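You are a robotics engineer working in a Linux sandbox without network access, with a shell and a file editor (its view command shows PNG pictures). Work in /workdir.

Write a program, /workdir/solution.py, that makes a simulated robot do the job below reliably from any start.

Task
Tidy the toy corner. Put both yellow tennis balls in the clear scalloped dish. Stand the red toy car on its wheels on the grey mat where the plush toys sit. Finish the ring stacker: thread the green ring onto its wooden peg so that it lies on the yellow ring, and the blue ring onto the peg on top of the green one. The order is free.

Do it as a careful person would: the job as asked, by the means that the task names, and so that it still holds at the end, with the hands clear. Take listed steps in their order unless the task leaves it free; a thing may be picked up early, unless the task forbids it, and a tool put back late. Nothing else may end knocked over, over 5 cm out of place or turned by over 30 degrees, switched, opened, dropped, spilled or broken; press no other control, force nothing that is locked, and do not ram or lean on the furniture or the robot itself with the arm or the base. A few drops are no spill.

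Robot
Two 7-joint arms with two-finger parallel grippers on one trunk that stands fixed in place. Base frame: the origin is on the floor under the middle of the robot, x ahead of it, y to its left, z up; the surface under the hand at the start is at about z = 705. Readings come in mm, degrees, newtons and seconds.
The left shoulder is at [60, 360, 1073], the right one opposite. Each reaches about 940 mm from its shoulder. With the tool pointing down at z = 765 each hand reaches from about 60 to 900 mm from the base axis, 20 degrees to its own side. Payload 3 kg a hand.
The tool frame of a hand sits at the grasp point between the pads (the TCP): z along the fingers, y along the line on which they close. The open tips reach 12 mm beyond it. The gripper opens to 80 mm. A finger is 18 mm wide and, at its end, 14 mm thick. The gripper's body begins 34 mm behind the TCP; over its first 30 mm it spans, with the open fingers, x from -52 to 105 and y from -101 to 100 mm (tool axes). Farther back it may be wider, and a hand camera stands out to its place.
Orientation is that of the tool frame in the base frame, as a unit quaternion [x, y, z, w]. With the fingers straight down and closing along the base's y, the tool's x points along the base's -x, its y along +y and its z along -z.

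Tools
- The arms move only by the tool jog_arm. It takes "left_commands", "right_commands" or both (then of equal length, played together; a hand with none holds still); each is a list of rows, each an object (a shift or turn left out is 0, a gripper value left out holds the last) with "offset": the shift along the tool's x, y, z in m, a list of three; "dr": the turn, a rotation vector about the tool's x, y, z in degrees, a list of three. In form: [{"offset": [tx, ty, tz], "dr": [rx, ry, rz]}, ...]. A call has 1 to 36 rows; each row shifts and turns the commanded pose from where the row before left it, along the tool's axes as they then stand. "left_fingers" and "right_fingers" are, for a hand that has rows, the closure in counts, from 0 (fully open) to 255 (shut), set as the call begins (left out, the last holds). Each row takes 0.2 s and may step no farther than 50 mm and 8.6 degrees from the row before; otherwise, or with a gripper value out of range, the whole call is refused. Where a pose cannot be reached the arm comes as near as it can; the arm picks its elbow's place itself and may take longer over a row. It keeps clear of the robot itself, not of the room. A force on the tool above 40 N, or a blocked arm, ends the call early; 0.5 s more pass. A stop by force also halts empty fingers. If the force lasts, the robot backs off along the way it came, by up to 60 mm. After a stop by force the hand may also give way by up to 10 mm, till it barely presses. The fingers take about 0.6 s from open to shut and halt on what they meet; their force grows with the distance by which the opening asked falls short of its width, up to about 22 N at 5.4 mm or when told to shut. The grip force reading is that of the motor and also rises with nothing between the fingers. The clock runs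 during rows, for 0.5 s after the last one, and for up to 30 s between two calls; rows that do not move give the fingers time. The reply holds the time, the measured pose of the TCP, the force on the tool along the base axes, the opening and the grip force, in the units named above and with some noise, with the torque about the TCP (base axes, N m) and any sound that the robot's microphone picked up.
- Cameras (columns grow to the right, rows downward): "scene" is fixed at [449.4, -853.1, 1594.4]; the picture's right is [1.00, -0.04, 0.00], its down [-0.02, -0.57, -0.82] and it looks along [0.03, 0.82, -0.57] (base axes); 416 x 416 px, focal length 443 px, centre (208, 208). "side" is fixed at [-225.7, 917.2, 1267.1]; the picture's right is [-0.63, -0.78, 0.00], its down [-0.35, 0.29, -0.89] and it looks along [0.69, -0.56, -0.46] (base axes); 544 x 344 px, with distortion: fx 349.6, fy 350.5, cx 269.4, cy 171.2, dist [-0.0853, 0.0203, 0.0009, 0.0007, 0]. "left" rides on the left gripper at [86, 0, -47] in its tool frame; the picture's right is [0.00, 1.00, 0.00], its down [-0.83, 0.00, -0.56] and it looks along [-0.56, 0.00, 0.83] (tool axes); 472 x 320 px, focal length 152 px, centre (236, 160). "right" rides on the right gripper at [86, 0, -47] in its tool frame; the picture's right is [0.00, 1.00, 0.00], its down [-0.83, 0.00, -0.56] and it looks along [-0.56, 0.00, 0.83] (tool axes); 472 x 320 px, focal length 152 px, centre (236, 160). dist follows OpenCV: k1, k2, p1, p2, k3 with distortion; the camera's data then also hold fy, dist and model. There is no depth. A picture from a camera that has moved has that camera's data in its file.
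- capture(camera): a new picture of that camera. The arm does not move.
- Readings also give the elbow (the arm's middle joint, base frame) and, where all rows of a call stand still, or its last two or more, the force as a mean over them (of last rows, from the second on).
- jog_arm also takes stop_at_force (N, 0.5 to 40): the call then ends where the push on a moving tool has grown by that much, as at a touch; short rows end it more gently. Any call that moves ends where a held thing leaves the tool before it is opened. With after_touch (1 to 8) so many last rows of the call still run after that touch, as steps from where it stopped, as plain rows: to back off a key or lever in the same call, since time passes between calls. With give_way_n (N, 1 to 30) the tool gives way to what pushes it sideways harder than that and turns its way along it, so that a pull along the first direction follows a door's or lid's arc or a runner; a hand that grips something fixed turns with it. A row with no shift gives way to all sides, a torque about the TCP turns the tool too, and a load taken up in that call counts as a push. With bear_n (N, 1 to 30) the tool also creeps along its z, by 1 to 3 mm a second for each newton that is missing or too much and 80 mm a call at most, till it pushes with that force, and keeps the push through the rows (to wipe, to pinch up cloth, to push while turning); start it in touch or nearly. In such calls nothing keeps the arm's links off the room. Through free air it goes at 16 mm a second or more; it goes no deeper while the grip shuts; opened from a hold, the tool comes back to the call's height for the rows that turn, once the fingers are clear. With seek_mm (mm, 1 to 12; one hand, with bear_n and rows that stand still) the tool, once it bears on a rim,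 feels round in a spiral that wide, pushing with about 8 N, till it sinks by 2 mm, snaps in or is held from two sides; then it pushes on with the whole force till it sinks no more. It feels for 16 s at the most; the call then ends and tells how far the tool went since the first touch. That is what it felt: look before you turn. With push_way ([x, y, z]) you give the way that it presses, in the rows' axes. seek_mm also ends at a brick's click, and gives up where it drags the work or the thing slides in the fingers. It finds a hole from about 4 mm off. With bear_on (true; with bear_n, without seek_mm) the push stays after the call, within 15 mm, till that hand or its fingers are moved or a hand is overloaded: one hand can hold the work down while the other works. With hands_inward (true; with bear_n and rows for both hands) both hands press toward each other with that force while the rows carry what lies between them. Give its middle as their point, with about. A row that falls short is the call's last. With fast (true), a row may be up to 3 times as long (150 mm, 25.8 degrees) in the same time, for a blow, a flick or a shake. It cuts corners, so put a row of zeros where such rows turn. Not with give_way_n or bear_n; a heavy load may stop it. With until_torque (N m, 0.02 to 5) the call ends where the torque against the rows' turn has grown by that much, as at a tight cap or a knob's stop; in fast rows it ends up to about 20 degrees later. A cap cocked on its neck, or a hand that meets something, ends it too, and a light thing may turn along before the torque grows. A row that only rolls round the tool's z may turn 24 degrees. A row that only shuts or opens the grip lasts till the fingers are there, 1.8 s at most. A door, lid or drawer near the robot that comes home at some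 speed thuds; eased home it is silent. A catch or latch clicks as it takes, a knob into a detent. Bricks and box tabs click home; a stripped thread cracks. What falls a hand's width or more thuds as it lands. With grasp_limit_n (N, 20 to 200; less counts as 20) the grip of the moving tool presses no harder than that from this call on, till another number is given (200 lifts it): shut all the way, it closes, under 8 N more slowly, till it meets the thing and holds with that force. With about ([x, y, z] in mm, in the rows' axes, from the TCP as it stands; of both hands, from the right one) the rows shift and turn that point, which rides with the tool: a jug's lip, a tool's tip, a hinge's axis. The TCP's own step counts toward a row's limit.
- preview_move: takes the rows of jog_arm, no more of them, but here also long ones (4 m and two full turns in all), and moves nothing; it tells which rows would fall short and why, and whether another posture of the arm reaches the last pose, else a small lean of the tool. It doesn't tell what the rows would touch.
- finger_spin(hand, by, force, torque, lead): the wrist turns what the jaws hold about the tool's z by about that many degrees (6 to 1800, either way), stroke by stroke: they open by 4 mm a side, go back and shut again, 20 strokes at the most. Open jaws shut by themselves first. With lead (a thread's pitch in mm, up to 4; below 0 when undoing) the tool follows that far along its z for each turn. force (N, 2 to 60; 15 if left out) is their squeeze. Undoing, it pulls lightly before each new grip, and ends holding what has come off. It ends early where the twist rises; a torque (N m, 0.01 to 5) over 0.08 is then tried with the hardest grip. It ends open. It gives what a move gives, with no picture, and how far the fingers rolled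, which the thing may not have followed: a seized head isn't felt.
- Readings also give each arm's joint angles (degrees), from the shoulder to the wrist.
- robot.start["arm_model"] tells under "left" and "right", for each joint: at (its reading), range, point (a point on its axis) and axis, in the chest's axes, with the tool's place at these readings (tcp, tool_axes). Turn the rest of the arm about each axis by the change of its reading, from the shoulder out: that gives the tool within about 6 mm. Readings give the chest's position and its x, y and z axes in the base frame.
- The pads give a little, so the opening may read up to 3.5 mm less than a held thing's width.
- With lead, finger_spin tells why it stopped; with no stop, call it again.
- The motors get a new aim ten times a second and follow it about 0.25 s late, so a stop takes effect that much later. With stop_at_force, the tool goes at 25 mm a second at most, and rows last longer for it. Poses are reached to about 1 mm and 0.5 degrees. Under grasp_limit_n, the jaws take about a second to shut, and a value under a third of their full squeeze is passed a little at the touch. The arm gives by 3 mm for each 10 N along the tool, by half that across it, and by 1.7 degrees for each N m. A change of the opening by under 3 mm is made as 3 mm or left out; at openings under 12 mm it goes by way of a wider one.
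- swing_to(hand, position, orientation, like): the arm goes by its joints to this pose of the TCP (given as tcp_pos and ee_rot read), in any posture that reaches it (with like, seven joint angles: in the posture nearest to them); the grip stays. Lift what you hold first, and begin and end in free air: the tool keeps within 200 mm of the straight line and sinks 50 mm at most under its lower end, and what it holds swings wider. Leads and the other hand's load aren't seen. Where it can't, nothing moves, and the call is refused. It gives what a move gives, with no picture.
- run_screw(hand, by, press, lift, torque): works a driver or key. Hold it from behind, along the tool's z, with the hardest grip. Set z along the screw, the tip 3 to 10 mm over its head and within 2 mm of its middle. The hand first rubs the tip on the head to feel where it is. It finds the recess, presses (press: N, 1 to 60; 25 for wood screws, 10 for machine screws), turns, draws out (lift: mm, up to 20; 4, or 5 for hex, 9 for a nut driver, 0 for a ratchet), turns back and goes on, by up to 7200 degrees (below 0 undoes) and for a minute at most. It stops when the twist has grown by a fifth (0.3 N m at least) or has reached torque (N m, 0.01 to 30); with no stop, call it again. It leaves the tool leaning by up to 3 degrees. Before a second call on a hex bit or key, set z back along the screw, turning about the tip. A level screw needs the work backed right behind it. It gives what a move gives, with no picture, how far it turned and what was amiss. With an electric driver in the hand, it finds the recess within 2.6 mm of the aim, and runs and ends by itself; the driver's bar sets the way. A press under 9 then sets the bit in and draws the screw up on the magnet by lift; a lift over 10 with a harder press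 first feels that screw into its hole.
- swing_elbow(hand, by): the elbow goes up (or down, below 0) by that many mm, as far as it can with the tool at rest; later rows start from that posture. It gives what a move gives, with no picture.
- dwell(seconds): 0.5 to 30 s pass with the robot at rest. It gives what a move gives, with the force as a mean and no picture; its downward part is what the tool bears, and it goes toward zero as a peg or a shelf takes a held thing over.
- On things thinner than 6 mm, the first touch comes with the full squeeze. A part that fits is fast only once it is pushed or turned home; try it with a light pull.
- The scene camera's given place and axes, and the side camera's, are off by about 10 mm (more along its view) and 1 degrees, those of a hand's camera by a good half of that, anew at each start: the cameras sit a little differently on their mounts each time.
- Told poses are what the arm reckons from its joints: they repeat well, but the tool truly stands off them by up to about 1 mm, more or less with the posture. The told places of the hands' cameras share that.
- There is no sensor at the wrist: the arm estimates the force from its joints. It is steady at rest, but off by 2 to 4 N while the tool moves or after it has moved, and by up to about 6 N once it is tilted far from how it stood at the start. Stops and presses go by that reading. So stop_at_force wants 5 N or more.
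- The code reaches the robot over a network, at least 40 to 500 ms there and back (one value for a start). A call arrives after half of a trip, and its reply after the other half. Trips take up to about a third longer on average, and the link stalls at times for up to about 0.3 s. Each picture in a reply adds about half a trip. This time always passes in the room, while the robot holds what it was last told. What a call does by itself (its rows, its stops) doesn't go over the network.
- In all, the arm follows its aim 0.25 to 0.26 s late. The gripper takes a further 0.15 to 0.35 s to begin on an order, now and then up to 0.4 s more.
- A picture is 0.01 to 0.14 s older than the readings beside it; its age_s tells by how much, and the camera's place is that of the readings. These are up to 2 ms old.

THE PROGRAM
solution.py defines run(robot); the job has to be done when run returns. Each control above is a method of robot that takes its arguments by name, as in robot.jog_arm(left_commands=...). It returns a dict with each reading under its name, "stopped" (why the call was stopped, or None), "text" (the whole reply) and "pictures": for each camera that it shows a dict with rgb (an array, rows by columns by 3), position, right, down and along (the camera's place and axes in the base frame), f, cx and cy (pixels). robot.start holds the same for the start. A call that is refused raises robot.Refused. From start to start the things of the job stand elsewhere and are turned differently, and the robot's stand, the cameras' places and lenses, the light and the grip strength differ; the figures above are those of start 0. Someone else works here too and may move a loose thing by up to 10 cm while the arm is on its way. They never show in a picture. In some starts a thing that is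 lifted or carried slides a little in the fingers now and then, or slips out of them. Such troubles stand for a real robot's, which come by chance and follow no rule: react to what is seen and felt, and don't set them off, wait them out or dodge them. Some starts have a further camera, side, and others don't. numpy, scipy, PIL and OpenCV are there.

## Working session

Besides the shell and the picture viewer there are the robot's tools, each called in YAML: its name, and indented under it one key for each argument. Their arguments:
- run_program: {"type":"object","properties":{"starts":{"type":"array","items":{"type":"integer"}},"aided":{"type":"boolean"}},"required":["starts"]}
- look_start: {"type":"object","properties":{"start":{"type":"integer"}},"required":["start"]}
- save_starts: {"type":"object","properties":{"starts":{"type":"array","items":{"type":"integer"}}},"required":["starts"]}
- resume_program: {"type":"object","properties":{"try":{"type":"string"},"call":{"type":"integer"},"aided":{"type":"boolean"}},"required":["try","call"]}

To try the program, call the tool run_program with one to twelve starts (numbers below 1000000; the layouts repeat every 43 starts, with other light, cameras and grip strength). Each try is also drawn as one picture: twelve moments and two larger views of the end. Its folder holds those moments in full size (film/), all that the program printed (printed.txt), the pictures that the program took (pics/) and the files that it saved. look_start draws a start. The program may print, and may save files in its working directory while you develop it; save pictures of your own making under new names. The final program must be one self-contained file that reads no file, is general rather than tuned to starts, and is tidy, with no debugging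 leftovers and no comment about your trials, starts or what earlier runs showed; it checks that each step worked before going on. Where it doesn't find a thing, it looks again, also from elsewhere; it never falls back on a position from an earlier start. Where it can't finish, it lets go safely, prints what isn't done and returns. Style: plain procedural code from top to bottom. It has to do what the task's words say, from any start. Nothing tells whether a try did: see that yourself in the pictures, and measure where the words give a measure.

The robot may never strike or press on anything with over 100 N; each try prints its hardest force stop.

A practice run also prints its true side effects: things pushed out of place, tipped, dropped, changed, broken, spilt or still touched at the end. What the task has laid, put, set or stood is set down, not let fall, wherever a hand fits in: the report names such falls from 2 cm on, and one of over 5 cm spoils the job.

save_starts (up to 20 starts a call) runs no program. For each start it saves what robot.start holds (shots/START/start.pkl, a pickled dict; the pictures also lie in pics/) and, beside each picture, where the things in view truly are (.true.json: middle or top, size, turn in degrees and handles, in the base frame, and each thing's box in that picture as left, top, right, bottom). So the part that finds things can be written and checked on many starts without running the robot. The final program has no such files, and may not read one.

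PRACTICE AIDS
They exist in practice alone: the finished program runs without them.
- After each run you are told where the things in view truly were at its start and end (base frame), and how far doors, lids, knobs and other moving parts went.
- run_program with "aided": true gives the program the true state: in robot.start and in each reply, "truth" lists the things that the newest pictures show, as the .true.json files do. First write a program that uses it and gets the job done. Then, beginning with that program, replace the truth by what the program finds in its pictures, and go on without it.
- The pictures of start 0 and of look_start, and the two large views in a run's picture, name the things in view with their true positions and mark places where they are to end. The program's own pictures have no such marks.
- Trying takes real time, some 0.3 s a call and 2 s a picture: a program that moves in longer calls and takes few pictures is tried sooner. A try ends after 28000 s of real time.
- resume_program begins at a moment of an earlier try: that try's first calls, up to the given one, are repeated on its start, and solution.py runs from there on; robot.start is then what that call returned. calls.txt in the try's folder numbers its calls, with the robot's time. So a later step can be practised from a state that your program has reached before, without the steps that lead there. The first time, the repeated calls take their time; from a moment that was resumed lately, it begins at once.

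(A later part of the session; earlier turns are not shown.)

```bash
cd /workdir/dev; cat parts/20_track.py parts/30_room.py
```

```text
# ---------------------------------------------------------------- keeping track of things

def hand_pose(world, side):
    reading = world["reading"]
    return np.array(reading[side + "_tcp_pos"], float), Rotation.from_quat(reading[side + "_ee_rot"]).as_matrix()


def is_held(world, thing):
    return world["load"] is not None and world["load"]["thing"] is thing


def calibrate(world):
    """Adjust the cameras' mounts and the places of things together, so that all sightings agree."""
    cameras, anchors, sightings = list(world["mounts"]), world["anchors"], world["sightings"]
    camera = np.array([cameras.index(sighting["camera"]) for sighting in sightings])
    anchor, told_pos, told_rot, seen, weight = (np.array([sighting[key] for sighting in sightings])
                                                for key in ("anchor", "told_pos", "told_rot", "local", "weight"))
    doubt = [(4, 4, 7, 0.011, 0.011, 0.011) if name in HANDS else (12, 12, 20, 0.02, 0.02, 0.02) for name in cameras]
    split, rows = 6 * len(cameras), np.arange(len(sightings))[:, None]
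    prior = 1 / np.square(np.r_[np.ravel(doubt), np.tile((500, 500, 0.7), len(anchors))])
    wanted = np.r_[np.zeros(split), np.ravel([(*spot["pos"][:2], spot["rest"]) for spot in anchors])]
    state = np.r_[np.ravel(list(world["mounts"].values())), np.ravel([spot["pos"] for spot in anchors])]
    for _ in range(10):
        mounts, places = state[:split].reshape(-1, 6), state[split:].reshape(-1, 3)
        twist = turn_by(mounts[camera, 3:])
        told = np.einsum("ni,nij->nj", places[anchor] - told_pos, told_rot) - mounts[camera, :3]
        local = np.einsum("ni,nij->nj", told, twist)
        miss = np.einsum("nij,nj->ni", weight, local - seen)
        slopes = [-twist.swapaxes(1, 2), cross_matrix(local), (told_rot @ twist).swapaxes(1, 2)]
        slopes = weight @ np.concatenate(slopes, 2)
        columns = np.hstack([6 * camera[:, None] + np.arange(6), split + 3 * anchor[:, None] + np.arange(3)])
        jacobian = np.zeros((len(sightings), len(state), 3))
        jacobian[rows, columns] = slopes.swapaxes(1, 2)
        jacobian = jacobian.swapaxes(1, 2).reshape(-1, len(state))
        trust = np.repeat(1 / (1 + np.sum(miss ** 2, 1) / 6), 3)
        normal = jacobian.T @ (trust[:, None] * jacobian) + np.diag(prior)
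        state = state - np.linalg.solve(normal, jacobian.T @ (trust * miss.ravel()) + prior * (state - wanted))
    world["mounts"] = dict(zip(cameras, state[:split].reshape(-1, 6)))
    for spot, place in zip(anchors, state[split:].reshape(-1, 3)):
        spot["pos"] = place
    for sighting, error in zip(sightings, np.linalg.norm(miss, axis=1)):
        sighting["error"] = error


def anchor_anew(world, track, pos, rest):
    """Begin a new series of sightings for a thing that is new or has moved."""
    world["anchors"].append({"pos": np.array(pos, float), "rest": rest, "track": track})
    track.update(anchor=len(world["anchors"]) - 1, pos=np.array(pos, float), nearest=np.inf)


def looks_gone(world, view, track):
    """Whether the picture shows the thing's last place clearly, and without the thing."""
    pixels = project(world, view, track["pos"] + 20 * np.column_stack([circle(8), np.zeros(8)]))
    if sample(view["hidden"], pixels, 1.0).max() > 0:
        return False
    kind = track["kind"]
    return kind not in SHAPES or match_scores(world, view, kind, track["pos"][None], track["rot"])[0] < 0.3


def note_fits(world, view, kind, fits):
    """Give each find to the known thing that it belongs to, or else make it a new one."""
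    tracks = [track for track in world["tracks"] if track["kind"] == kind and not is_held(world, track)]
    origin, camera = camera_pose(world, view)
    noted = []
    for fit in sorted(fits, key=lambda fit: min((apart(fit["pos"], t["pos"]) for t in tracks), default=0)):
        track = min(tracks, key=lambda track: apart(fit["pos"], track["pos"]), default=None)
        gap = np.inf if track is None else apart(fit["pos"], track["pos"])
        same = gap < 15 + 0.05 * (fit["distance"] + (0 if track is None else min(track["nearest"], 1500)))
        if same or (gap < 170 and fit["distance"] < 600 and looks_gone(world, view, track)):
            tracks = [other for other in tracks if other is not track]
        else:
            track = {"kind": kind, "belief": 0.0, "rot": fit["rot"], "shifts": 0}
            world["tracks"].append(track)
        if not same or fit["rest"] != world["anchors"][track["anchor"]]["rest"]:
            anchor_anew(world, track, fit["pos"], fit["rest"])
        local = (fit["pos"] - origin) @ camera
        spread = camera.T @ fit["spread"] @ camera + 0.015 ** 2 * np.outer(local, local)
        spread += (0.4 + 0.3 * fit["distance"] / view["f"]) ** 2 * np.eye(3)
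        sighting = {key: view[key] for key in ("camera", "told_pos", "told_rot")}
        sighting.update(anchor=track["anchor"], local=local, weight=np.linalg.cholesky(np.linalg.inv(spread)).T)
        world["sightings"].append(sighting)
        track["belief"] += max(fit["quality"] - LEAST_QUALITY[kind] + 0.05, 0.0) * min(1.0, 400 / fit["distance"]) ** 2
        noted.append((track, fit, sighting))
    for track in tracks:
        distance = np.linalg.norm(track["pos"] - origin)
        if distance < 450 and kind != "mat" and looks_gone(world, view, track):
            track["belief"] *= 0.5
    return noted


def rank_tracks(world):
    """The most believed track of each kind is the thing itself; of balls there are two."""
    ranked = sorted(world["tracks"], key=lambda track: (not is_held(world, track), -track["belief"]))
    world["things"] = {track["kind"]: track for track in ranked[::-1]}
    world["balls"] = [track for track in ranked if track["kind"] == "ball"][:2]
    world["corner"] = world["things"]["mat"]["pos"] if "mat" in world["things"] else None


def study(world, view):
    """Find all things in a view, and bring the calibration and their places up to date."""
    if view["camera"] in HANDS:
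        world["views"].append(view)
    for kind, least in LEAST_QUALITY.items():
        finder = {"mat": find_mat, "dish": find_dish, "car": find_car}.get(kind)
        fits = finder(world, view) if finder else find_shapes(world, view, kind)
        known = [thing["pos"] for thing in real_things(world) if thing["kind"] == kind and thing["checked"]]
        fits = [fit for fit in fits
                if fit["quality"] >= least - 0.15 * any(apart(fit["pos"], pos) < 12 for pos in known)
                and fit["match"] > 0.4 and abs(fit["pos"][2] - fit["rest"]) < 6 + 0.02 * fit["distance"]]
        noted = note_fits(world, view, kind, fits)
        if not noted:
            continue
        calibrate(world)
        for track, fit, sighting in noted:
            origin, camera = camera_pose(world, view)
            ray = camera @ sighting["local"]
            place = origin + ray * (fit["rest"] - origin[2]) / ray[2]
            if sighting["error"] > 5 and fit["distance"] < 500 and kind != "mat":
                anchor_anew(world, track, place, fit["rest"])
                sighting["anchor"] = track["anchor"]
            if fit["distance"] < max(300, track["nearest"]):
                track["rot"] = fit["rot"] @ turn_z(180.0 * (fit["rot"][:, 0] @ track["rot"][:, 0] < 0))
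            track["checked"] = track.get("checked") or (view["camera"] in HANDS and fit["distance"] < 480)
            track.update(view=view, nearest=min(track["nearest"], fit["distance"]),
                         close=place if fit["distance"] < 280 and kind != "mat" else None)
        for track in world["tracks"]:
            if not is_held(world, track):
                fresh = track["view"] is view and track["close"] is not None
                track["pos"] = track["close"] if fresh else world["anchors"][track["anchor"]]["pos"]
        rank_tracks(world)
    rank_tracks(world)


def real_things(world):
    return [thing for kind, thing in world["things"].items() if kind not in ("mat", "ball")] + world["balls"]


# ---------------------------------------------------------------- free space

def count_votes(world, view):
    """Each voxel gets a vote for being free where bare table shows behind it, and against where it doesn't."""
    bare = (np.abs(view["red"]) < 0.17) & (view["blue"] > -0.24) & (view["blue"] < 0.32)
    useful = on_table(world, back_project(world, view, view["pixels"], TABLE)) & ~view["hidden"]
    things = real_things(world)
    for spot in world["anchors"]:
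        kind = spot["track"]["kind"]
        if any(spot["track"] is thing for thing in things):
            radius, top = BULK[kind][-1][0] + (40 if kind == "car" else 6), max(height for _, height in BULK[kind])
            hull = lathe([(radius, 0), (radius, top / 2), (25 if kind == "stacker" else radius, top + 4)], 12)
            useful &= ~silhouette(world, view, [hull], spot["pos"] - MIDDLE_HEIGHT[kind] * UP, np.eye(3))
    verdict = np.where(useful, ndimage.binary_erosion(bare) + 2 * ~bare, 0).astype(np.uint8)
    origin = camera_pose(world, view)[0]
    near = (apart(VOXELS, origin) < 520) & (VOXELS[..., 2] < origin[2] - 40)
    pixels = project(world, view, VOXELS[near])
    votes = ndimage.map_coordinates(verdict, [pixels[:, 1], pixels[:, 0]], order=0)
    world["free votes"][near] += votes == 1
    world["full votes"][near] += votes == 2


def clutter_heights(world):
    """A height map of the toys that are not part of the job: the full voxels that stand on the table."""
    while world["views"]:
        count_votes(world, world["views"].pop())
    full = (world["full votes"] >= 2) & (world["free votes"] <= 0.1 * world["full votes"])
    full = ndimage.binary_opening(full, np.ones((2, 2, 1)))
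    for level in range(1, full.shape[2]):
        full[..., level] &= ndimage.binary_dilation(full[..., level - 1])
    heights = ndimage.maximum_filter((full * (VOXELS[..., 2] - TABLE + 10)).max(2), 3)
    cells = (MAP - VOXELS[0, 0, 0, :2]) / 8
    return ndimage.map_coordinates(heights, [cells[..., 0], cells[..., 1]], order=0)


def height_map(world, without):
    """The height above the table of everything in the room, but for the things named."""
    heights = clutter_heights(world)
    heights[MAP[..., 0] < 200] = 44
    for arm in world["arms"].values():
        heights[apart(MAP, arm["points"][0]) < 90] = 430
    if world["corner"] is not None:
        x, y = np.moveaxis(MAP - world["corner"][:2], -1, 0)
        heights[(x > PLUSH_TOYS[0]) & (y > PLUSH_TOYS[1])] = 280
        heights[(x > BACK_WALL) | (y > LEFT_WALL) | ((x > CURTAIN[0]) & (y > CURTAIN[1]))] = 2000
    for thing in real_things(world):
        if not any(thing is other for other in without):
            offsets = MAP - thing["pos"][:2]
            if thing["kind"] == "car":
                axis = thing["rot"][:2, 0]
                offsets = offsets - np.clip(offsets @ axis, -32, 32)[..., None] * axis
            radii, tops = np.array(BULK[thing["kind"]], float).T
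            foot = max(0.0, round(thing["pos"][2] - MIDDLE_HEIGHT[thing["kind"]] - TABLE - 0.4))
            heights = np.maximum(heights, np.interp(np.linalg.norm(offsets, axis=-1), radii, tops + foot, right=0))
    return heights


def floor_maps(world, *without):
    """For spheres of several sizes: how low their middles may go at each place. The table is left out."""
    heights = height_map(world, without)
    floors = np.zeros((len(MAP_RADII), *heights.shape), np.float32)
    for below, level in zip((0, *MAP_LEVELS), MAP_LEVELS):
        gaps = cv2.distanceTransform((heights <= below).astype(np.uint8), cv2.DIST_L2, 5) * MAP_CELL
        for floor, radius in zip(floors, MAP_RADII):
            near = gaps < radius
            floor[near] = np.maximum(floor[near], TABLE + level + np.sqrt(radius ** 2 - gaps[near] ** 2))
    return floors


def lift_needed(floors, spheres, margin):
    """How far a body of spheres (x, y, z, radius) has to rise to keep the margin; below zero if it has room."""
    size = np.minimum(np.searchsorted(MAP_RADII, spheres[..., 3] + margin), len(MAP_RADII) - 1)
    cells = np.clip(np.round((spheres[..., :2] - MAP[0, 0]) / MAP_CELL), 0, np.array(MAP.shape[:2]) - 1).astype(int)
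    return (floors[size, cells[..., 0], cells[..., 1]] - spheres[..., 2]).max(-1)


def lift_over(floors, spheres, margin, beside_wall):
    """The lift needed, and where a wall is so near that no lift helps and the smaller margin has to do."""
    lift = lift_needed(floors, spheres, margin)
    walled = lift > 1000
    lift[walled] = lift_needed(floors, spheres[walled], beside_wall)
    return lift, walled


def tightness(floors, spheres):
    """A cost for little room round a body, infinite where it would touch something."""
    tight = [lift_needed(floors, spheres, margin) > 0 for margin in (2, 7, 14, 26)]
    return np.where(tight[0], np.inf, 4.0 * tight[1] + 2.0 * tight[2] + 0.7 * tight[3])


def place_spheres(spheres, pos, rot):
    centres = pos[..., None, :] + spheres[..., :3] @ np.swapaxes(rot, -1, -2)
    return np.concatenate([centres, np.broadcast_to(spheres[..., 3:], (*centres.shape[:-1], 1))], -1)


def hand_spheres(opening):
    """Spheres that cover the fingers, the palm, the camera and the wrist, in the tool frame."""
    fingers = [(0, side * (opening / 2 + out), z, radius)
               for side in (-1, 1) for out, z, radius in ((6, 4, 10), (9, -10, 11), (15, -25, 14))]
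    palm = [(x, y, -48, 16) for x in (-9, 9) for y in range(-88, 89, 22)]
    palm += [(0, y, -75, 32) for y in range(-70, 71, 35)]
    camera = [(-38, -12, -62, 20), (-38, 12, -62, 20), (94, 0, -66, 22), (60, 0, -82, 16), (30, 0, -95, 20)]
    wrist = [(0, 0, -120, 52), (0, 0, -165, 52), (0, 0, -207, 56), (0, 0, -245, 52)]
    return np.array(fingers + palm + camera + wrist, float)


def load_spheres(kind):
    """Spheres that cover a thing, round its middle."""
    if kind == "ball":
        return np.array([(0, 0, 0, BALL_RADIUS)])
    if kind == "car":
        return np.array([(x, y, -13, 21) for x in (-42, 0, 42) for y in (-12, 12)] + [(-9, 0, 10, 24)], float)
    return np.array([(0, 0, 2, 11)] + [(*spot, 2, 11) for spot in circle(12) * (RING_RADIUS[kind] - 10)], float)


# ---------------------------------------------------------------- the arms' joints

def make_arm(start, side):
    model, chest = start["arm_model"][side], np.array(start["chest position"], float)
    axes = np.array(model["axis"], float)
    return {"at": np.array(model["at"], float), "range": np.array(model["range"], float).T,
            "points": np.array(model["point"], float) + chest, "axes": axes / np.linalg.norm(axes, axis=1)[:, None],
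            "tcp": np.array(model["tcp"], float) + chest, "neighbour": np.zeros((1, 4)),
            "rot": Rotation.from_matrix(np.array(model["tool_axes"], float).T).as_matrix()}


def joints(world, side):
    return np.array(world["reading"][side + "_joint angles"], float)


def forward(arm, angles):
    """The tool's place and axes, and each joint's point and axis, for any number of postures."""
    turns = np.radians(angles - arm["at"])[..., None, None]
    spin = cross_matrix(arm["axes"])
    turns = np.eye(3) + np.sin(turns) * spin + (1 - np.cos(turns)) * (spin @ spin)
    rot, shift = np.broadcast_to(np.eye(3), (*angles.shape[:-1], 3, 3)), 0.0
    points, axes = [], []
    for joint, (point, axis) in enumerate(zip(arm["points"], arm["axes"])):
        points.append(rot @ point + shift)
        axes.append(rot @ axis)
        rot = rot @ turns[..., joint, :, :]
        shift = points[-1] - rot @ point
    return rot @ arm["tcp"] + shift, rot @ arm["rot"], np.stack(points, -2), np.stack(axes, -2)


def solve_joints(arm, pos, rot, angles, steps, settle=0):
    """Move each posture to its tool pose, in the first steps also untwisting the arm. Tells which ones got there."""
    for step in range(steps + 1):
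        tcp, tool, points, axes = forward(arm, angles)
        miss = np.hstack([(pos - tcp) / 300, Rotation.from_matrix(rot @ tool.swapaxes(1, 2)).as_rotvec()])
        if step == steps:
            return angles, np.linalg.norm(miss, axis=1) < 0.006
        slopes = np.concatenate([np.cross(axes, tcp[:, None] - points) / 300, axes], 2)
        damping = (0.05 * np.sum(miss ** 2, 1) + 1e-5)[:, None, None] * np.eye(6)
        inverse = slopes @ np.linalg.inv(slopes.swapaxes(1, 2) @ slopes + damping)
        change = inverse @ miss[..., None]
        if step < settle:
            low, high = arm["range"]
            ease = np.clip(angles, low + 25, high - 25) - angles - angles * (0, 0, 0.3, 0, 0.08, 0, 0)
            ease = np.radians(0.6 * ease)[..., None]
            change = change + ease - inverse @ (slopes.swapaxes(1, 2) @ ease)
        change = change[..., 0] * np.minimum(1, 0.4 / (np.abs(change).max(1) + 1e-9))
        angles = np.clip(angles + np.degrees(change), arm["range"][0] + 4, arm["range"][1] - 4)


def find_postures(arm, pos, rot):
    """Postures for tool poses, from several first guesses. Returns the index of each one's pose, and its angles."""
    wrists = np.array([(0, 50, roll) for roll in (-175, -110, -40, 30, 95)]
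                      + [(twist, 30, roll) for roll in (-120, 30) for twist in (-75, 75)])
    index = np.repeat(np.arange(len(pos)), len(wrists))
    base = heading_of(pos - 200 * rot[:, :, 2] - arm["points"][0]) * np.sign(arm["axes"][0, 2])
    guesses = np.column_stack([base[index], np.tile((25, 0, 100), (len(index), 1)), np.tile(wrists, (len(pos), 1))])
    angles, reached = solve_joints(arm, pos[index], rot[index], guesses, 36, settle=26)
    index, angles = index[reached], angles[reached]
    distinct = np.unique(np.column_stack([index, np.round(angles / 25)]), axis=0, return_index=True)[1]
    return index[distinct], angles[distinct]


def trace(arm, angles, positions, rots):
    """Follow paths of tool poses from the given postures. Returns the postures, and which paths were followed."""
    postures, followed = [], True
    for step in range(positions.shape[1]):
        angles, reached = solve_joints(arm, positions[:, step], rots[:, step], angles, 4)
        postures.append(angles)
        followed = followed & reached
    return np.stack(postures, 1), followed


def arm_spheres(arm, angles):
    """Spheres that cover the elbow, the forearm and the wrist. The two arms are mirror images."""
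    _, _, points, axes = forward(arm, angles)
    elbow, wrist, hinge = points[..., 3, :], points[..., 4, :], axes[..., 5, :] * np.sign(arm["axes"][0, 2])
    back = axes[..., 4, :] * np.sign(np.sum(axes[..., 4, :] * (elbow - wrist), -1, keepdims=True))
    parts = [(points[..., 2, :], 62), (elbow + 55 * axes[..., 3, :], 60), (elbow - 55 * axes[..., 3, :], 60),
             (wrist + 300 * back, 62), (wrist + 220 * back, 60), (wrist + 150 * back + 50 * hinge, 56),
             (wrist + 75 * back + 78 * hinge, 48), (wrist + 74 * hinge, 54), (wrist, 55),
             ((wrist + points[..., 6, :]) / 2, 54)]
    spheres = [np.concatenate([centre, np.full_like(centre[..., :1], radius)], -1) for centre, radius in parts]
    return np.stack(spheres, -2)


def body_spheres(arm, angles):
    pos, rot, _, _ = forward(arm, angles)
    return np.concatenate([arm_spheres(arm, angles), place_spheres(hand_spheres(80.0), pos, rot)], -2)


def least_gap(spheres, others):
    gaps = cdist(spheres[..., :3].reshape(-1, 3), others[:, :3]) - others[:, 3]
    return (gaps.min(1).reshape(spheres.shape[:-1]) - spheres[..., 3]).min(-1)


def strain(arm, floors, angles):
    """A cost for postures near a joint's stop, at full stretch, twisted, or close to the room or the resting arm."""
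    slack = np.minimum(angles - arm["range"][0], arm["range"][1] - angles)
    cost = (np.clip(1 - slack / 22, 0, 1) ** 2).sum(-1) * 6 + np.clip((55 - angles[..., 3]) / 25, 0, 2) ** 2 * 2
    cost += (np.abs(angles[..., 2]) / 70) ** 2 + (np.abs(angles[..., 4]) / 130) ** 2
    spheres = arm_spheres(arm, angles)
    height = (spheres[..., 2] - spheres[..., 3]).min(-1) - TABLE
    cost += 3.0 * (lift_needed(floors, spheres, 40) > 0) + np.clip(40 - height, 0, None) / 10
    touching = (lift_needed(floors, spheres, 10) > 0) | (height < 8) | (least_gap(spheres, arm["neighbour"]) < 70)
    return np.where(touching, np.inf, cost)
```

```bash
cd /workdir/dev; cat parts/40_plan.py
```

```text
# ---------------------------------------------------------------- planning

def make_grip(use, heading, lean, offset, widths, opening=80.0, skew=0.0, doubt=0.0):
    """A way to hold a thing, in the thing's own level axes. It serves to place it, to shift it or to drag it.

    Widths are the openings that show a good hold. With a skew the fingers come at the thing askance, and
    turn it by that much as they close. Doubt is the cost of a hold that is less sure than the usual ones.
    """
    return {"use": use, "rot": hand_rotation(float(heading + skew), float(lean)), "offset": np.array(offset, float),
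            "widths": (np.min(widths) - 7, np.max(widths) + 4), "opening": opening, "skew": float(skew),
            "cost": doubt + (8 + abs(skew) / 6 if skew else 0)}


def wheel_grip(use, end, flank, slant, facing=1):
    """A hold on the rim of one wheel, from a slant off the car's upright. Facing 1 has the camera toward the car."""
    offset = (end * CAR_AXLE, flank * 35, CAR_WHEEL - CAR_MIDDLE + 5 * np.cos(np.radians(slant)))
    return make_grip(use, -90 * flank * facing, slant * facing, offset, 2 * CAR_WHEEL, WHEEL_OPENING)


def drag_grips(end):
    """Holds on one end of the car: on the tip of its body, on its cabin, across its axle, or on one wheel."""
    heading, low = 90 + 90 * end, CAR_WHEEL + 3.5 - CAR_MIDDLE
    grips = [make_grip("drag", heading, 46, (end * 70, 0, low + 7), (CAR_WIDTH, CAR_TRACK), doubt=14)]
    for lean in (21, 30, 38, 46):
        grips += [make_grip("drag", heading, lean, (end * 18 - 8, 0, 21), CAR_WIDTH, skew=skew, doubt=9)
                  for skew in (0, -18, 18)]
        grips += [make_grip("drag", heading, lean, (end * (CAR_AXLE + 4), 0, low), CAR_TRACK, skew=skew)
                  for skew in (0, -13, 13)]
        grips += [wheel_grip("drag", end, flank, lean) for flank in (-1, 1)]
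    return grips


def has_fallen(thing):
    return thing["kind"] == "car" and abs(roll_of(thing["rot"])) > 45


def fallen_grips(roll):
    """Holds on an upper wheel of a fallen car: to roll it over or, where it lies on a side, to drag it nearer.

    A roll may end so many degrees short of the next way to rest, into which the car then tips by itself.
    """
    flanks, rest = ((-1, 1), 90) if abs(roll) > 150 else ((np.sign(roll),), 0)
    choices = grid((-1, 1), flanks, (0, 12, 24), (25, 40, 50, 60), (-1, 1)).reshape(-1, 5)
    grips = [dict(wheel_grip("roll", end, flank, rest + short + lean, facing),
                  roll=flank * (rest + short - abs(roll)), cost=short / 6) for end, flank, short, lean, facing in choices]
    if not rest:
        grips += [dict(wheel_grip("drag", end, flanks[0], 90), rot=turn_x(-roll) @ hand_rotation(heading, lean))
                  for end, heading, lean in grid((-1, 1), range(0, 360, 30), (20, 46)).reshape(-1, 3)]
    return grips


def grips_for(thing):
    kind = thing["kind"]
    if has_fallen(thing):
        return fallen_grips(roll_of(thing["rot"]))
    if kind == "ball":
        return [make_grip("place", heading, lean, -4 * hand_rotation(heading, lean)[:, 2], (35, 2 * BALL_RADIUS),
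                          doubt=max(0, lean - 50)) for heading in range(0, 360, 15) for lean in (0, 15, 30, 45, 58)]
    if kind in RING_SEAT:
        return [make_grip("place" if lean == RING_LEAN else "shift", heading, lean,
                          turn_z(heading) @ (-lean / 22, 0, 7.3), 2 * RING_RADIUS[kind])
                for lean, step in ((RING_LEAN, 10), (20, 20), (0, 20)) for heading in range(0, 360, step)]
    grips = [make_grip("place", heading, lean, turn_z(heading) @ (-3, 0, 7 + lean / 6), CAR_WIDTH)
             for heading in (0, 180) for lean in (0, 12, 24, 35, 43, 49)]
    grips += [make_grip("shift", heading, lean, turn_z(heading) @ (-3, 0, 10 + lean / 6), CAR_WIDTH, skew=skew)
              for heading in (0, 180) for lean in (24, 35, 43, 49) for skew in (-36, -27, -16, 16, 27, 36)]
    return grips + drag_grips(-1) + drag_grips(1)


def grip_pose(thing, grip):
    return thing["pos"] + thing["rot"] @ grip["offset"], thing["rot"] @ grip["rot"]


def grasp_options(world, side, thing, grips, floors, haste):
    """Each grip and posture in which this arm can come down on the thing. Haste is the cost of a degree of travel."""
    arm = world["arms"][side]
    pos, rot = map(np.array, zip(*(grip_pose(thing, grip) for grip in grips)))
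    hands = np.array([hand_spheres(grip["opening"]) for grip in grips])
    way = pos[:, None] - np.linspace(0, ENTRY, 4)[:, None] * rot[:, None, :, 2]
    tight = tightness(floors, place_spheres(hands[:, None], way, rot[:, None])).max(1)
    skews = np.array([grip["skew"] for grip in grips])
    turned = thing["rot"] @ turn_z(skews)
    loads = place_spheres(load_spheres(thing["kind"]), thing["pos"], turned)
    tight += np.where(skews == 0, 0, tightness(floors, loads)) + [grip["cost"] for grip in grips]
    rise, walled = lift_over(floors, place_spheres(hands, way[:, -1], rot), 40, 14)
    rise, tight = np.maximum(HOVER, rise), tight + 4 * walled
    usable = np.flatnonzero(np.isfinite(tight) & (rise < 400) & (np.linalg.norm(pos - arm["points"][0], axis=1) < 950))
    if not len(usable):
        return []
    index, angles = find_postures(arm, pos[usable], rot[usable])
    if not len(index):
        return []
    index = usable[index]
    way = np.hstack([way[index, ::3], way[index, -1:] + rise[index, None, None] * [[0.3], [0.65], [1.0]] * UP])
    postures, followed = trace(arm, angles, way, np.repeat(rot[index, None], way.shape[1], 1))
    swing = np.abs(postures[:, -1] - joints(world, side)).max(1)
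    costs = tight[index] + strain(arm, floors, postures).max(1) + haste * swing
    return [{"grip": grips[i], "angles": posture[0], "hover": posture[-1], "cost": cost, "pos": pos[i], "rot": rot[i],
             "spheres": np.vstack([place_spheres(hands[i], pos[i], rot[i]), loads[i]]), "axis": turned[i, :, 0]}
            for i, posture, cost, good in zip(index, postures, costs, followed) if good and np.isfinite(cost)]


def make_target(use, floors, places, costs, above=18.0, back=0.0):
    """Places for a thing's middle. The carry ends so far above and behind the place; floors are for the hand there."""
    return {"use": use, "floors": floors, "places": places, "costs": costs, "above": above, "back": back}


def final_target(world, thing, floors):
    """Where the thing is to end."""
    kind = thing["kind"]
    if kind == "car":
        offsets = grid(np.arange(95, 160, 10), np.arange(105, 330, 15), [TABLE + CAR_MIDDLE]).reshape(-1, 3)
        costs = np.clip(140 - offsets[:, 0], 0, None) / 25 + np.clip(150 - offsets[:, 1], 0, None) / 25
        return make_target("place", floors, world["corner"] * (1, 1, 0) + offsets, costs)
    if kind == "ball":
        radii, angles, gaps = grid((20, 36, 48, 58, 66), np.radians(np.arange(0, 360, 15)), (1, 6, 11)).reshape(-1, 3).T
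        offsets = np.column_stack([radii * np.cos(angles), radii * np.sin(angles), gaps])
        places = world["things"]["dish"]["pos"] * (1, 1, 0) + (TABLE + DISH_FLOOR + BALL_RADIUS) * UP + offsets
        costs = np.abs(radii - 38) / 12 + gaps / 3
        for other in real_things(world):
            if other is not thing and other["kind"] != "dish":
                room = apart(places, other["pos"]) - BALL_RADIUS - BULK[other["kind"]][-1][0]
                costs = costs + np.clip(13 - room, 0, None) / 2 + 100 * (room < 2)
        return make_target("place", floors, places, costs, 38.0)
    stacker = world["things"]["stacker"]
    seat = stacker["pos"] * (1, 1, 0) + RING_SEAT[kind] * UP
    floors = floor_maps(world, thing, stacker, world["things"].get("green"))
    return make_target("place", floors, seat[None], np.zeros(1), PEG_TOP + 24 - seat[2], 80.0)


def spare_target(world, thing, floors, use, wish):
    """Free places on the table where the thing can be put down and taken anew, the nearer to the wish the better."""
    height = TABLE + MIDDLE_HEIGHT[thing["kind"]]
    places = grid(np.arange(330, 930, 15), np.arange(-700, 800, 15), [height]).reshape(-1, 3)
    places = places[on_table(world, places, 110)]
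    if "dish" in world["things"]:
        places = places[apart(places, world["things"]["dish"]["pos"]) > DISH_RIM]
    tight = [lift_needed(floors, np.column_stack([places, np.full(len(places), radius)])[:, None], 0) > 0
             for radius in (55, 80, 120)]
    costs = 100 * tight[0] + 3 * tight[1] + 1.5 * tight[2]
    if use == "drag":
        return make_target(use, floors, places, costs + np.clip(apart(places, wish) - 90, 0, None) / 30)
    return dict(make_target(use, floors, places, costs + apart(places, wish) / 50), taker=nearest_arm(world, wish))


def nearest_arm(world, place):
    return min(world["arms"].values(), key=lambda arm: apart(arm["points"][0], place))


def stretch_to_lift(arm, places, axes):
    """How far from the shoulder the wrist has to go to take a car that stands so by its body."""
    toward = places - arm["points"][0]
    outward = axes * np.sign(np.sum(axes * toward, 1, keepdims=True))
    return np.linalg.norm(toward - 150 * outward + 160 * UP, axis=1)


def draw(world, costs, count):
    odds = np.exp(-(costs - costs.min()) / 2.5) + 0.02 * (costs < costs.min() + 20)
    return world["dice"].choice(len(costs), count, p=odds / odds.sum())


def plan_carry(world, side, thing, options, target, floors):
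    """The cheapest of many paths on which the hand, from one of the options, brings the thing over a place."""
    arm, dice, middle, count, steps = world["arms"][side], world["dice"], thing["pos"], 4000, 33
    start_costs = np.array([option["cost"] for option in options])
    start, goal = draw(world, start_costs, count), draw(world, target["costs"], count)
    turn = np.round(dice.uniform(-1, 1, count) * dice.choice((0, 45, 110, 200), count, p=(0.1, 0.25, 0.35, 0.3)))
    bow = dice.choice((0, -0.15, 0.15, -0.35, 0.35), count, p=(0.5, 0.125, 0.125, 0.125, 0.125))
    pos, rot, angles, spheres, axes = (np.array([option[key] for option in options])
                                       for key in ("pos", "rot", "angles", "spheres", "axis"))
    again = (dice.random(count) < 0.02) & ("aim" in thing)
    if again.any():
        place, heading = thing["aim"]
        goal[again] = np.linalg.norm(target["places"] - dice.normal(place, 5, (again.sum(), 1, 3)), axis=2).argmin(1)
        turn[again] = wrap(dice.normal(heading, 4, again.sum()) - heading_of(rot[start[again], :, 0]))
    spheres = spheres - (*middle, 0)
    ends = place_spheres(spheres[start], target["places"][goal], turn_z(turn))
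    costs = start_costs[start] + target["costs"][goal] + np.abs(turn) / 70 + 2 * np.abs(bow)
    costs += tightness(target["floors"], ends[:, :-1] if thing["kind"] == "ball" else ends)
    costs += apart(target["places"][goal], middle) / 250
    dragged = target["use"] == "drag"
    if thing["kind"] == "car" and target["use"] != "place":
        axes = (turn_z(turn) @ axes[start, :, None])[..., 0]
        costs += np.clip(stretch_to_lift(target.get("taker", arm), target["places"][goal], axes) - 610, 0, None) / 10
    wrists = target["places"][goal] + (turn_z(turn) @ (pos - WRIST * rot[:, :, 2] - middle)[start, :, None])[..., 0]
    stretch = np.clip(np.linalg.norm(wrists - arm["points"][0], axis=1) - 740, 0, None) / 6
    kept = np.argsort(costs + stretch + dice.uniform(0, 6, count) - 20 * again)[:500]
    kept = kept[costs[kept] < 90]
    if not len(kept):
        return None
    start, places, turn, bow, costs = start[kept], target["places"][goal[kept]], turn[kept], bow[kept], costs[kept]
    pos, rot, angles = pos[start], rot[start], angles[start]

    share = np.linspace(0, 1, steps)
    turns = turn_z(turn[:, None] * share)
    ahead = turn_z(heading_of(rot[:, :, 0]) + turn)[:, :, 0]
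    chord = (places - target["back"] * ahead - middle) * (1, 1, 0)
    bulge = bow[:, None] * np.cross(UP, chord)
    path = middle + share[:, None] * chord[:, None] + np.sin(np.pi * share)[:, None] * bulge[:, None]
    bodies = place_spheres(spheres[start, None], path, turns)
    if dragged:
        costs += tightness(floors, bodies[:, 2:]).max(1)
    else:
        lowest = TABLE + MIDDLE_HEIGHT[thing["kind"]] + 18
        lift, walled = lift_over(floors, bodies - (0, 0, SAG[thing["kind"]], 0), 14, 0)
        lift[:, :2] = np.where(lift[:, :2] > 1000, 0, lift[:, :2])
        lift, costs = np.maximum(lift, lowest - middle[2]), costs + 1.5 * walled.sum(1)
        lift[:, 0] = np.maximum(lift[:, 0], 0)
        lift[:, -1] = np.maximum(lift[:, -1], places[:, 2] + target["above"] - middle[2])
        stride = np.maximum(np.linalg.norm(chord, axis=1), 40) / (steps - 1)
        spread = np.maximum(np.abs(np.subtract.outer(np.arange(steps), np.arange(steps))) - 1, 0)
        lift = (lift[:, None] - 1.5 * stride[:, None, None] * spread).max(2)
        path = path + np.minimum(lift, 400)[..., None] * UP
        costs += np.where(lift.max(1) < 350, (path[..., 2] - lowest).mean(1) * (stride * steps + 100) / 7000, np.inf)
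        costs += (path[..., 2].max(1) - places[:, 2] - target["above"]) / 10
    costs += np.where(on_table(world, path[:, 4:], 40).all(1), 0, 10)

    rots = turns @ rot[:, None]
    path = path + (turns @ (pos - middle)[:, None, :, None])[..., 0]
    over = path[:, -1] + target["back"] * ahead
    down = places + (turns[:, -1] @ (pos - middle)[..., None])[..., 0]
    last = np.stack([over, (over + down) / 2, down, down - ENTRY * rots[:, -1, :, 2]], 1)
    way, way_rots = np.hstack([path[:, ::2], last]), np.hstack([rots[:, ::2], rots[:, [-1] * 4]])
    postures, followed = trace(arm, angles, way, way_rots)
    costs = np.where(followed, costs + strain(arm, floors, postures).max(1), np.inf)
    best = costs.argmin()
    if not np.isfinite(costs[best]):
        return None
    return {"side": side, "option": options[start[best]], "cost": costs[best], "place": places[best],
            "path": list(zip(path[best], rots[best]))}


def rolling_way(car, grip):
    """The hand's places and turns that roll a fallen car over the table."""
    angles = np.linspace(0, grip["roll"], 11)
    rots = car["rot"] @ turn_x(angles)
    heights = -(rots[:, 2] @ np.vstack(sum(SHAPES["car"], [])).T).min(1)
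    shifts = np.outer(np.r_[0, heights[1:]].cumsum() * np.radians(angles[1]), np.cross(car["rot"][:, 0], UP))
    return car["pos"] + shifts + np.outer(heights - heights[0] + 3, UP) + rots @ grip["offset"], rots @ grip["rot"]


def plan_roll(world, side, car, options, floors):
    """The cheapest of the options from which the hand can roll the car with room to spare."""
    arm = world["arms"][side]
    way, rots = map(np.array, zip(*(rolling_way(car, option["grip"]) for option in options)))
    costs, pos, rot, angles, spheres = (np.array([option[key] for option in options])
                                        for key in ("cost", "pos", "rot", "angles", "spheres"))
    spheres[..., :3] = (spheres[..., :3] - pos[:, None]) @ rot
    costs += tightness(floors, place_spheres(spheres[:, None], way, rots)).max(1)
    hand = place_spheres(hand_spheres(WHEEL_OPENING), way, rots)
    room = (hand[..., 2] - hand[..., 3]).min((1, 2)) - TABLE
    postures, followed = trace(arm, angles, np.hstack([way, way[:, -1:] - ENTRY * rots[:, -1:, :, 2]]),
                               np.hstack([rots, rots[:, -1:]]))
    costs = np.where(followed & (room > 9), costs + strain(arm, floors, postures).max(1) + 40 / room, np.inf)
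    best = costs.argmin()
    if not np.isfinite(costs[best]):
        return None
    return {"side": side, "option": options[best], "cost": costs[best], "place": car["pos"],
            "path": list(zip(way[best], rots[best]))}


def choose_plan(thing, plans):
    """The cheapest plan. Later plans for the thing try its end again."""
    plan = min(filter(None, plans), key=lambda plan: plan["cost"], default=None)
    if plan is not None:
        thing["aim"] = plan["place"], heading_of(plan["path"][-1][1][:, 0])
    return plan


def plan_pick(world, thing, haste):
    """How to take the thing: straight to where it belongs if an arm can do that, else to a handier place."""
    floors = floor_maps(world, thing)
    final = final_target(world, thing, floors)
    options = {side: grasp_options(world, side, thing, grips_for(thing), floors, haste) for side in HANDS}
    plans = []
    for side in HANDS:
        usable = [option for option in options[side] if option["grip"]["use"] == "roll"]
        plan = plan_roll(world, side, thing, usable, floors) if usable else None
        if plan is not None:
            plans.append(dict(plan, cost=plan["cost"] / 2, use="roll"))
    for use, serving, extra in (("place", ("place",), 0), ("shift", ("place", "shift"), 12 + 8 * thing["shifts"]),
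                                ("drag", ("drag",), 15 + 30 * thing["shifts"])):
        for side in 3 * HANDS:
            usable = [option for option in options[side] if option["grip"]["use"] in serving]
            if not usable or any(plan["cost"] < extra + min(option["cost"] for option in usable) + 3 for plan in plans):
                continue
            wish = thing["pos"] if use == "drag" else final["places"][final["costs"].argmin()]
            wish = wish + world["dice"].normal(0, 10 + (200 if has_fallen(thing) else 25) * thing["shifts"], 3)
            target = final if use == "place" else spare_target(world, thing, floors, use, wish)
            plan = plan_carry(world, side, thing, usable, target, floors)
            if plan is not None:
                plans.append(dict(plan, cost=plan["cost"] + extra, use=use, wish=wish))
    return choose_plan(thing, plans)


def in_dish(world, ball):
    return "dish" in world["things"] and apart(ball["pos"], world["things"]["dish"]["pos"]) < DISH_RIM - 25
```

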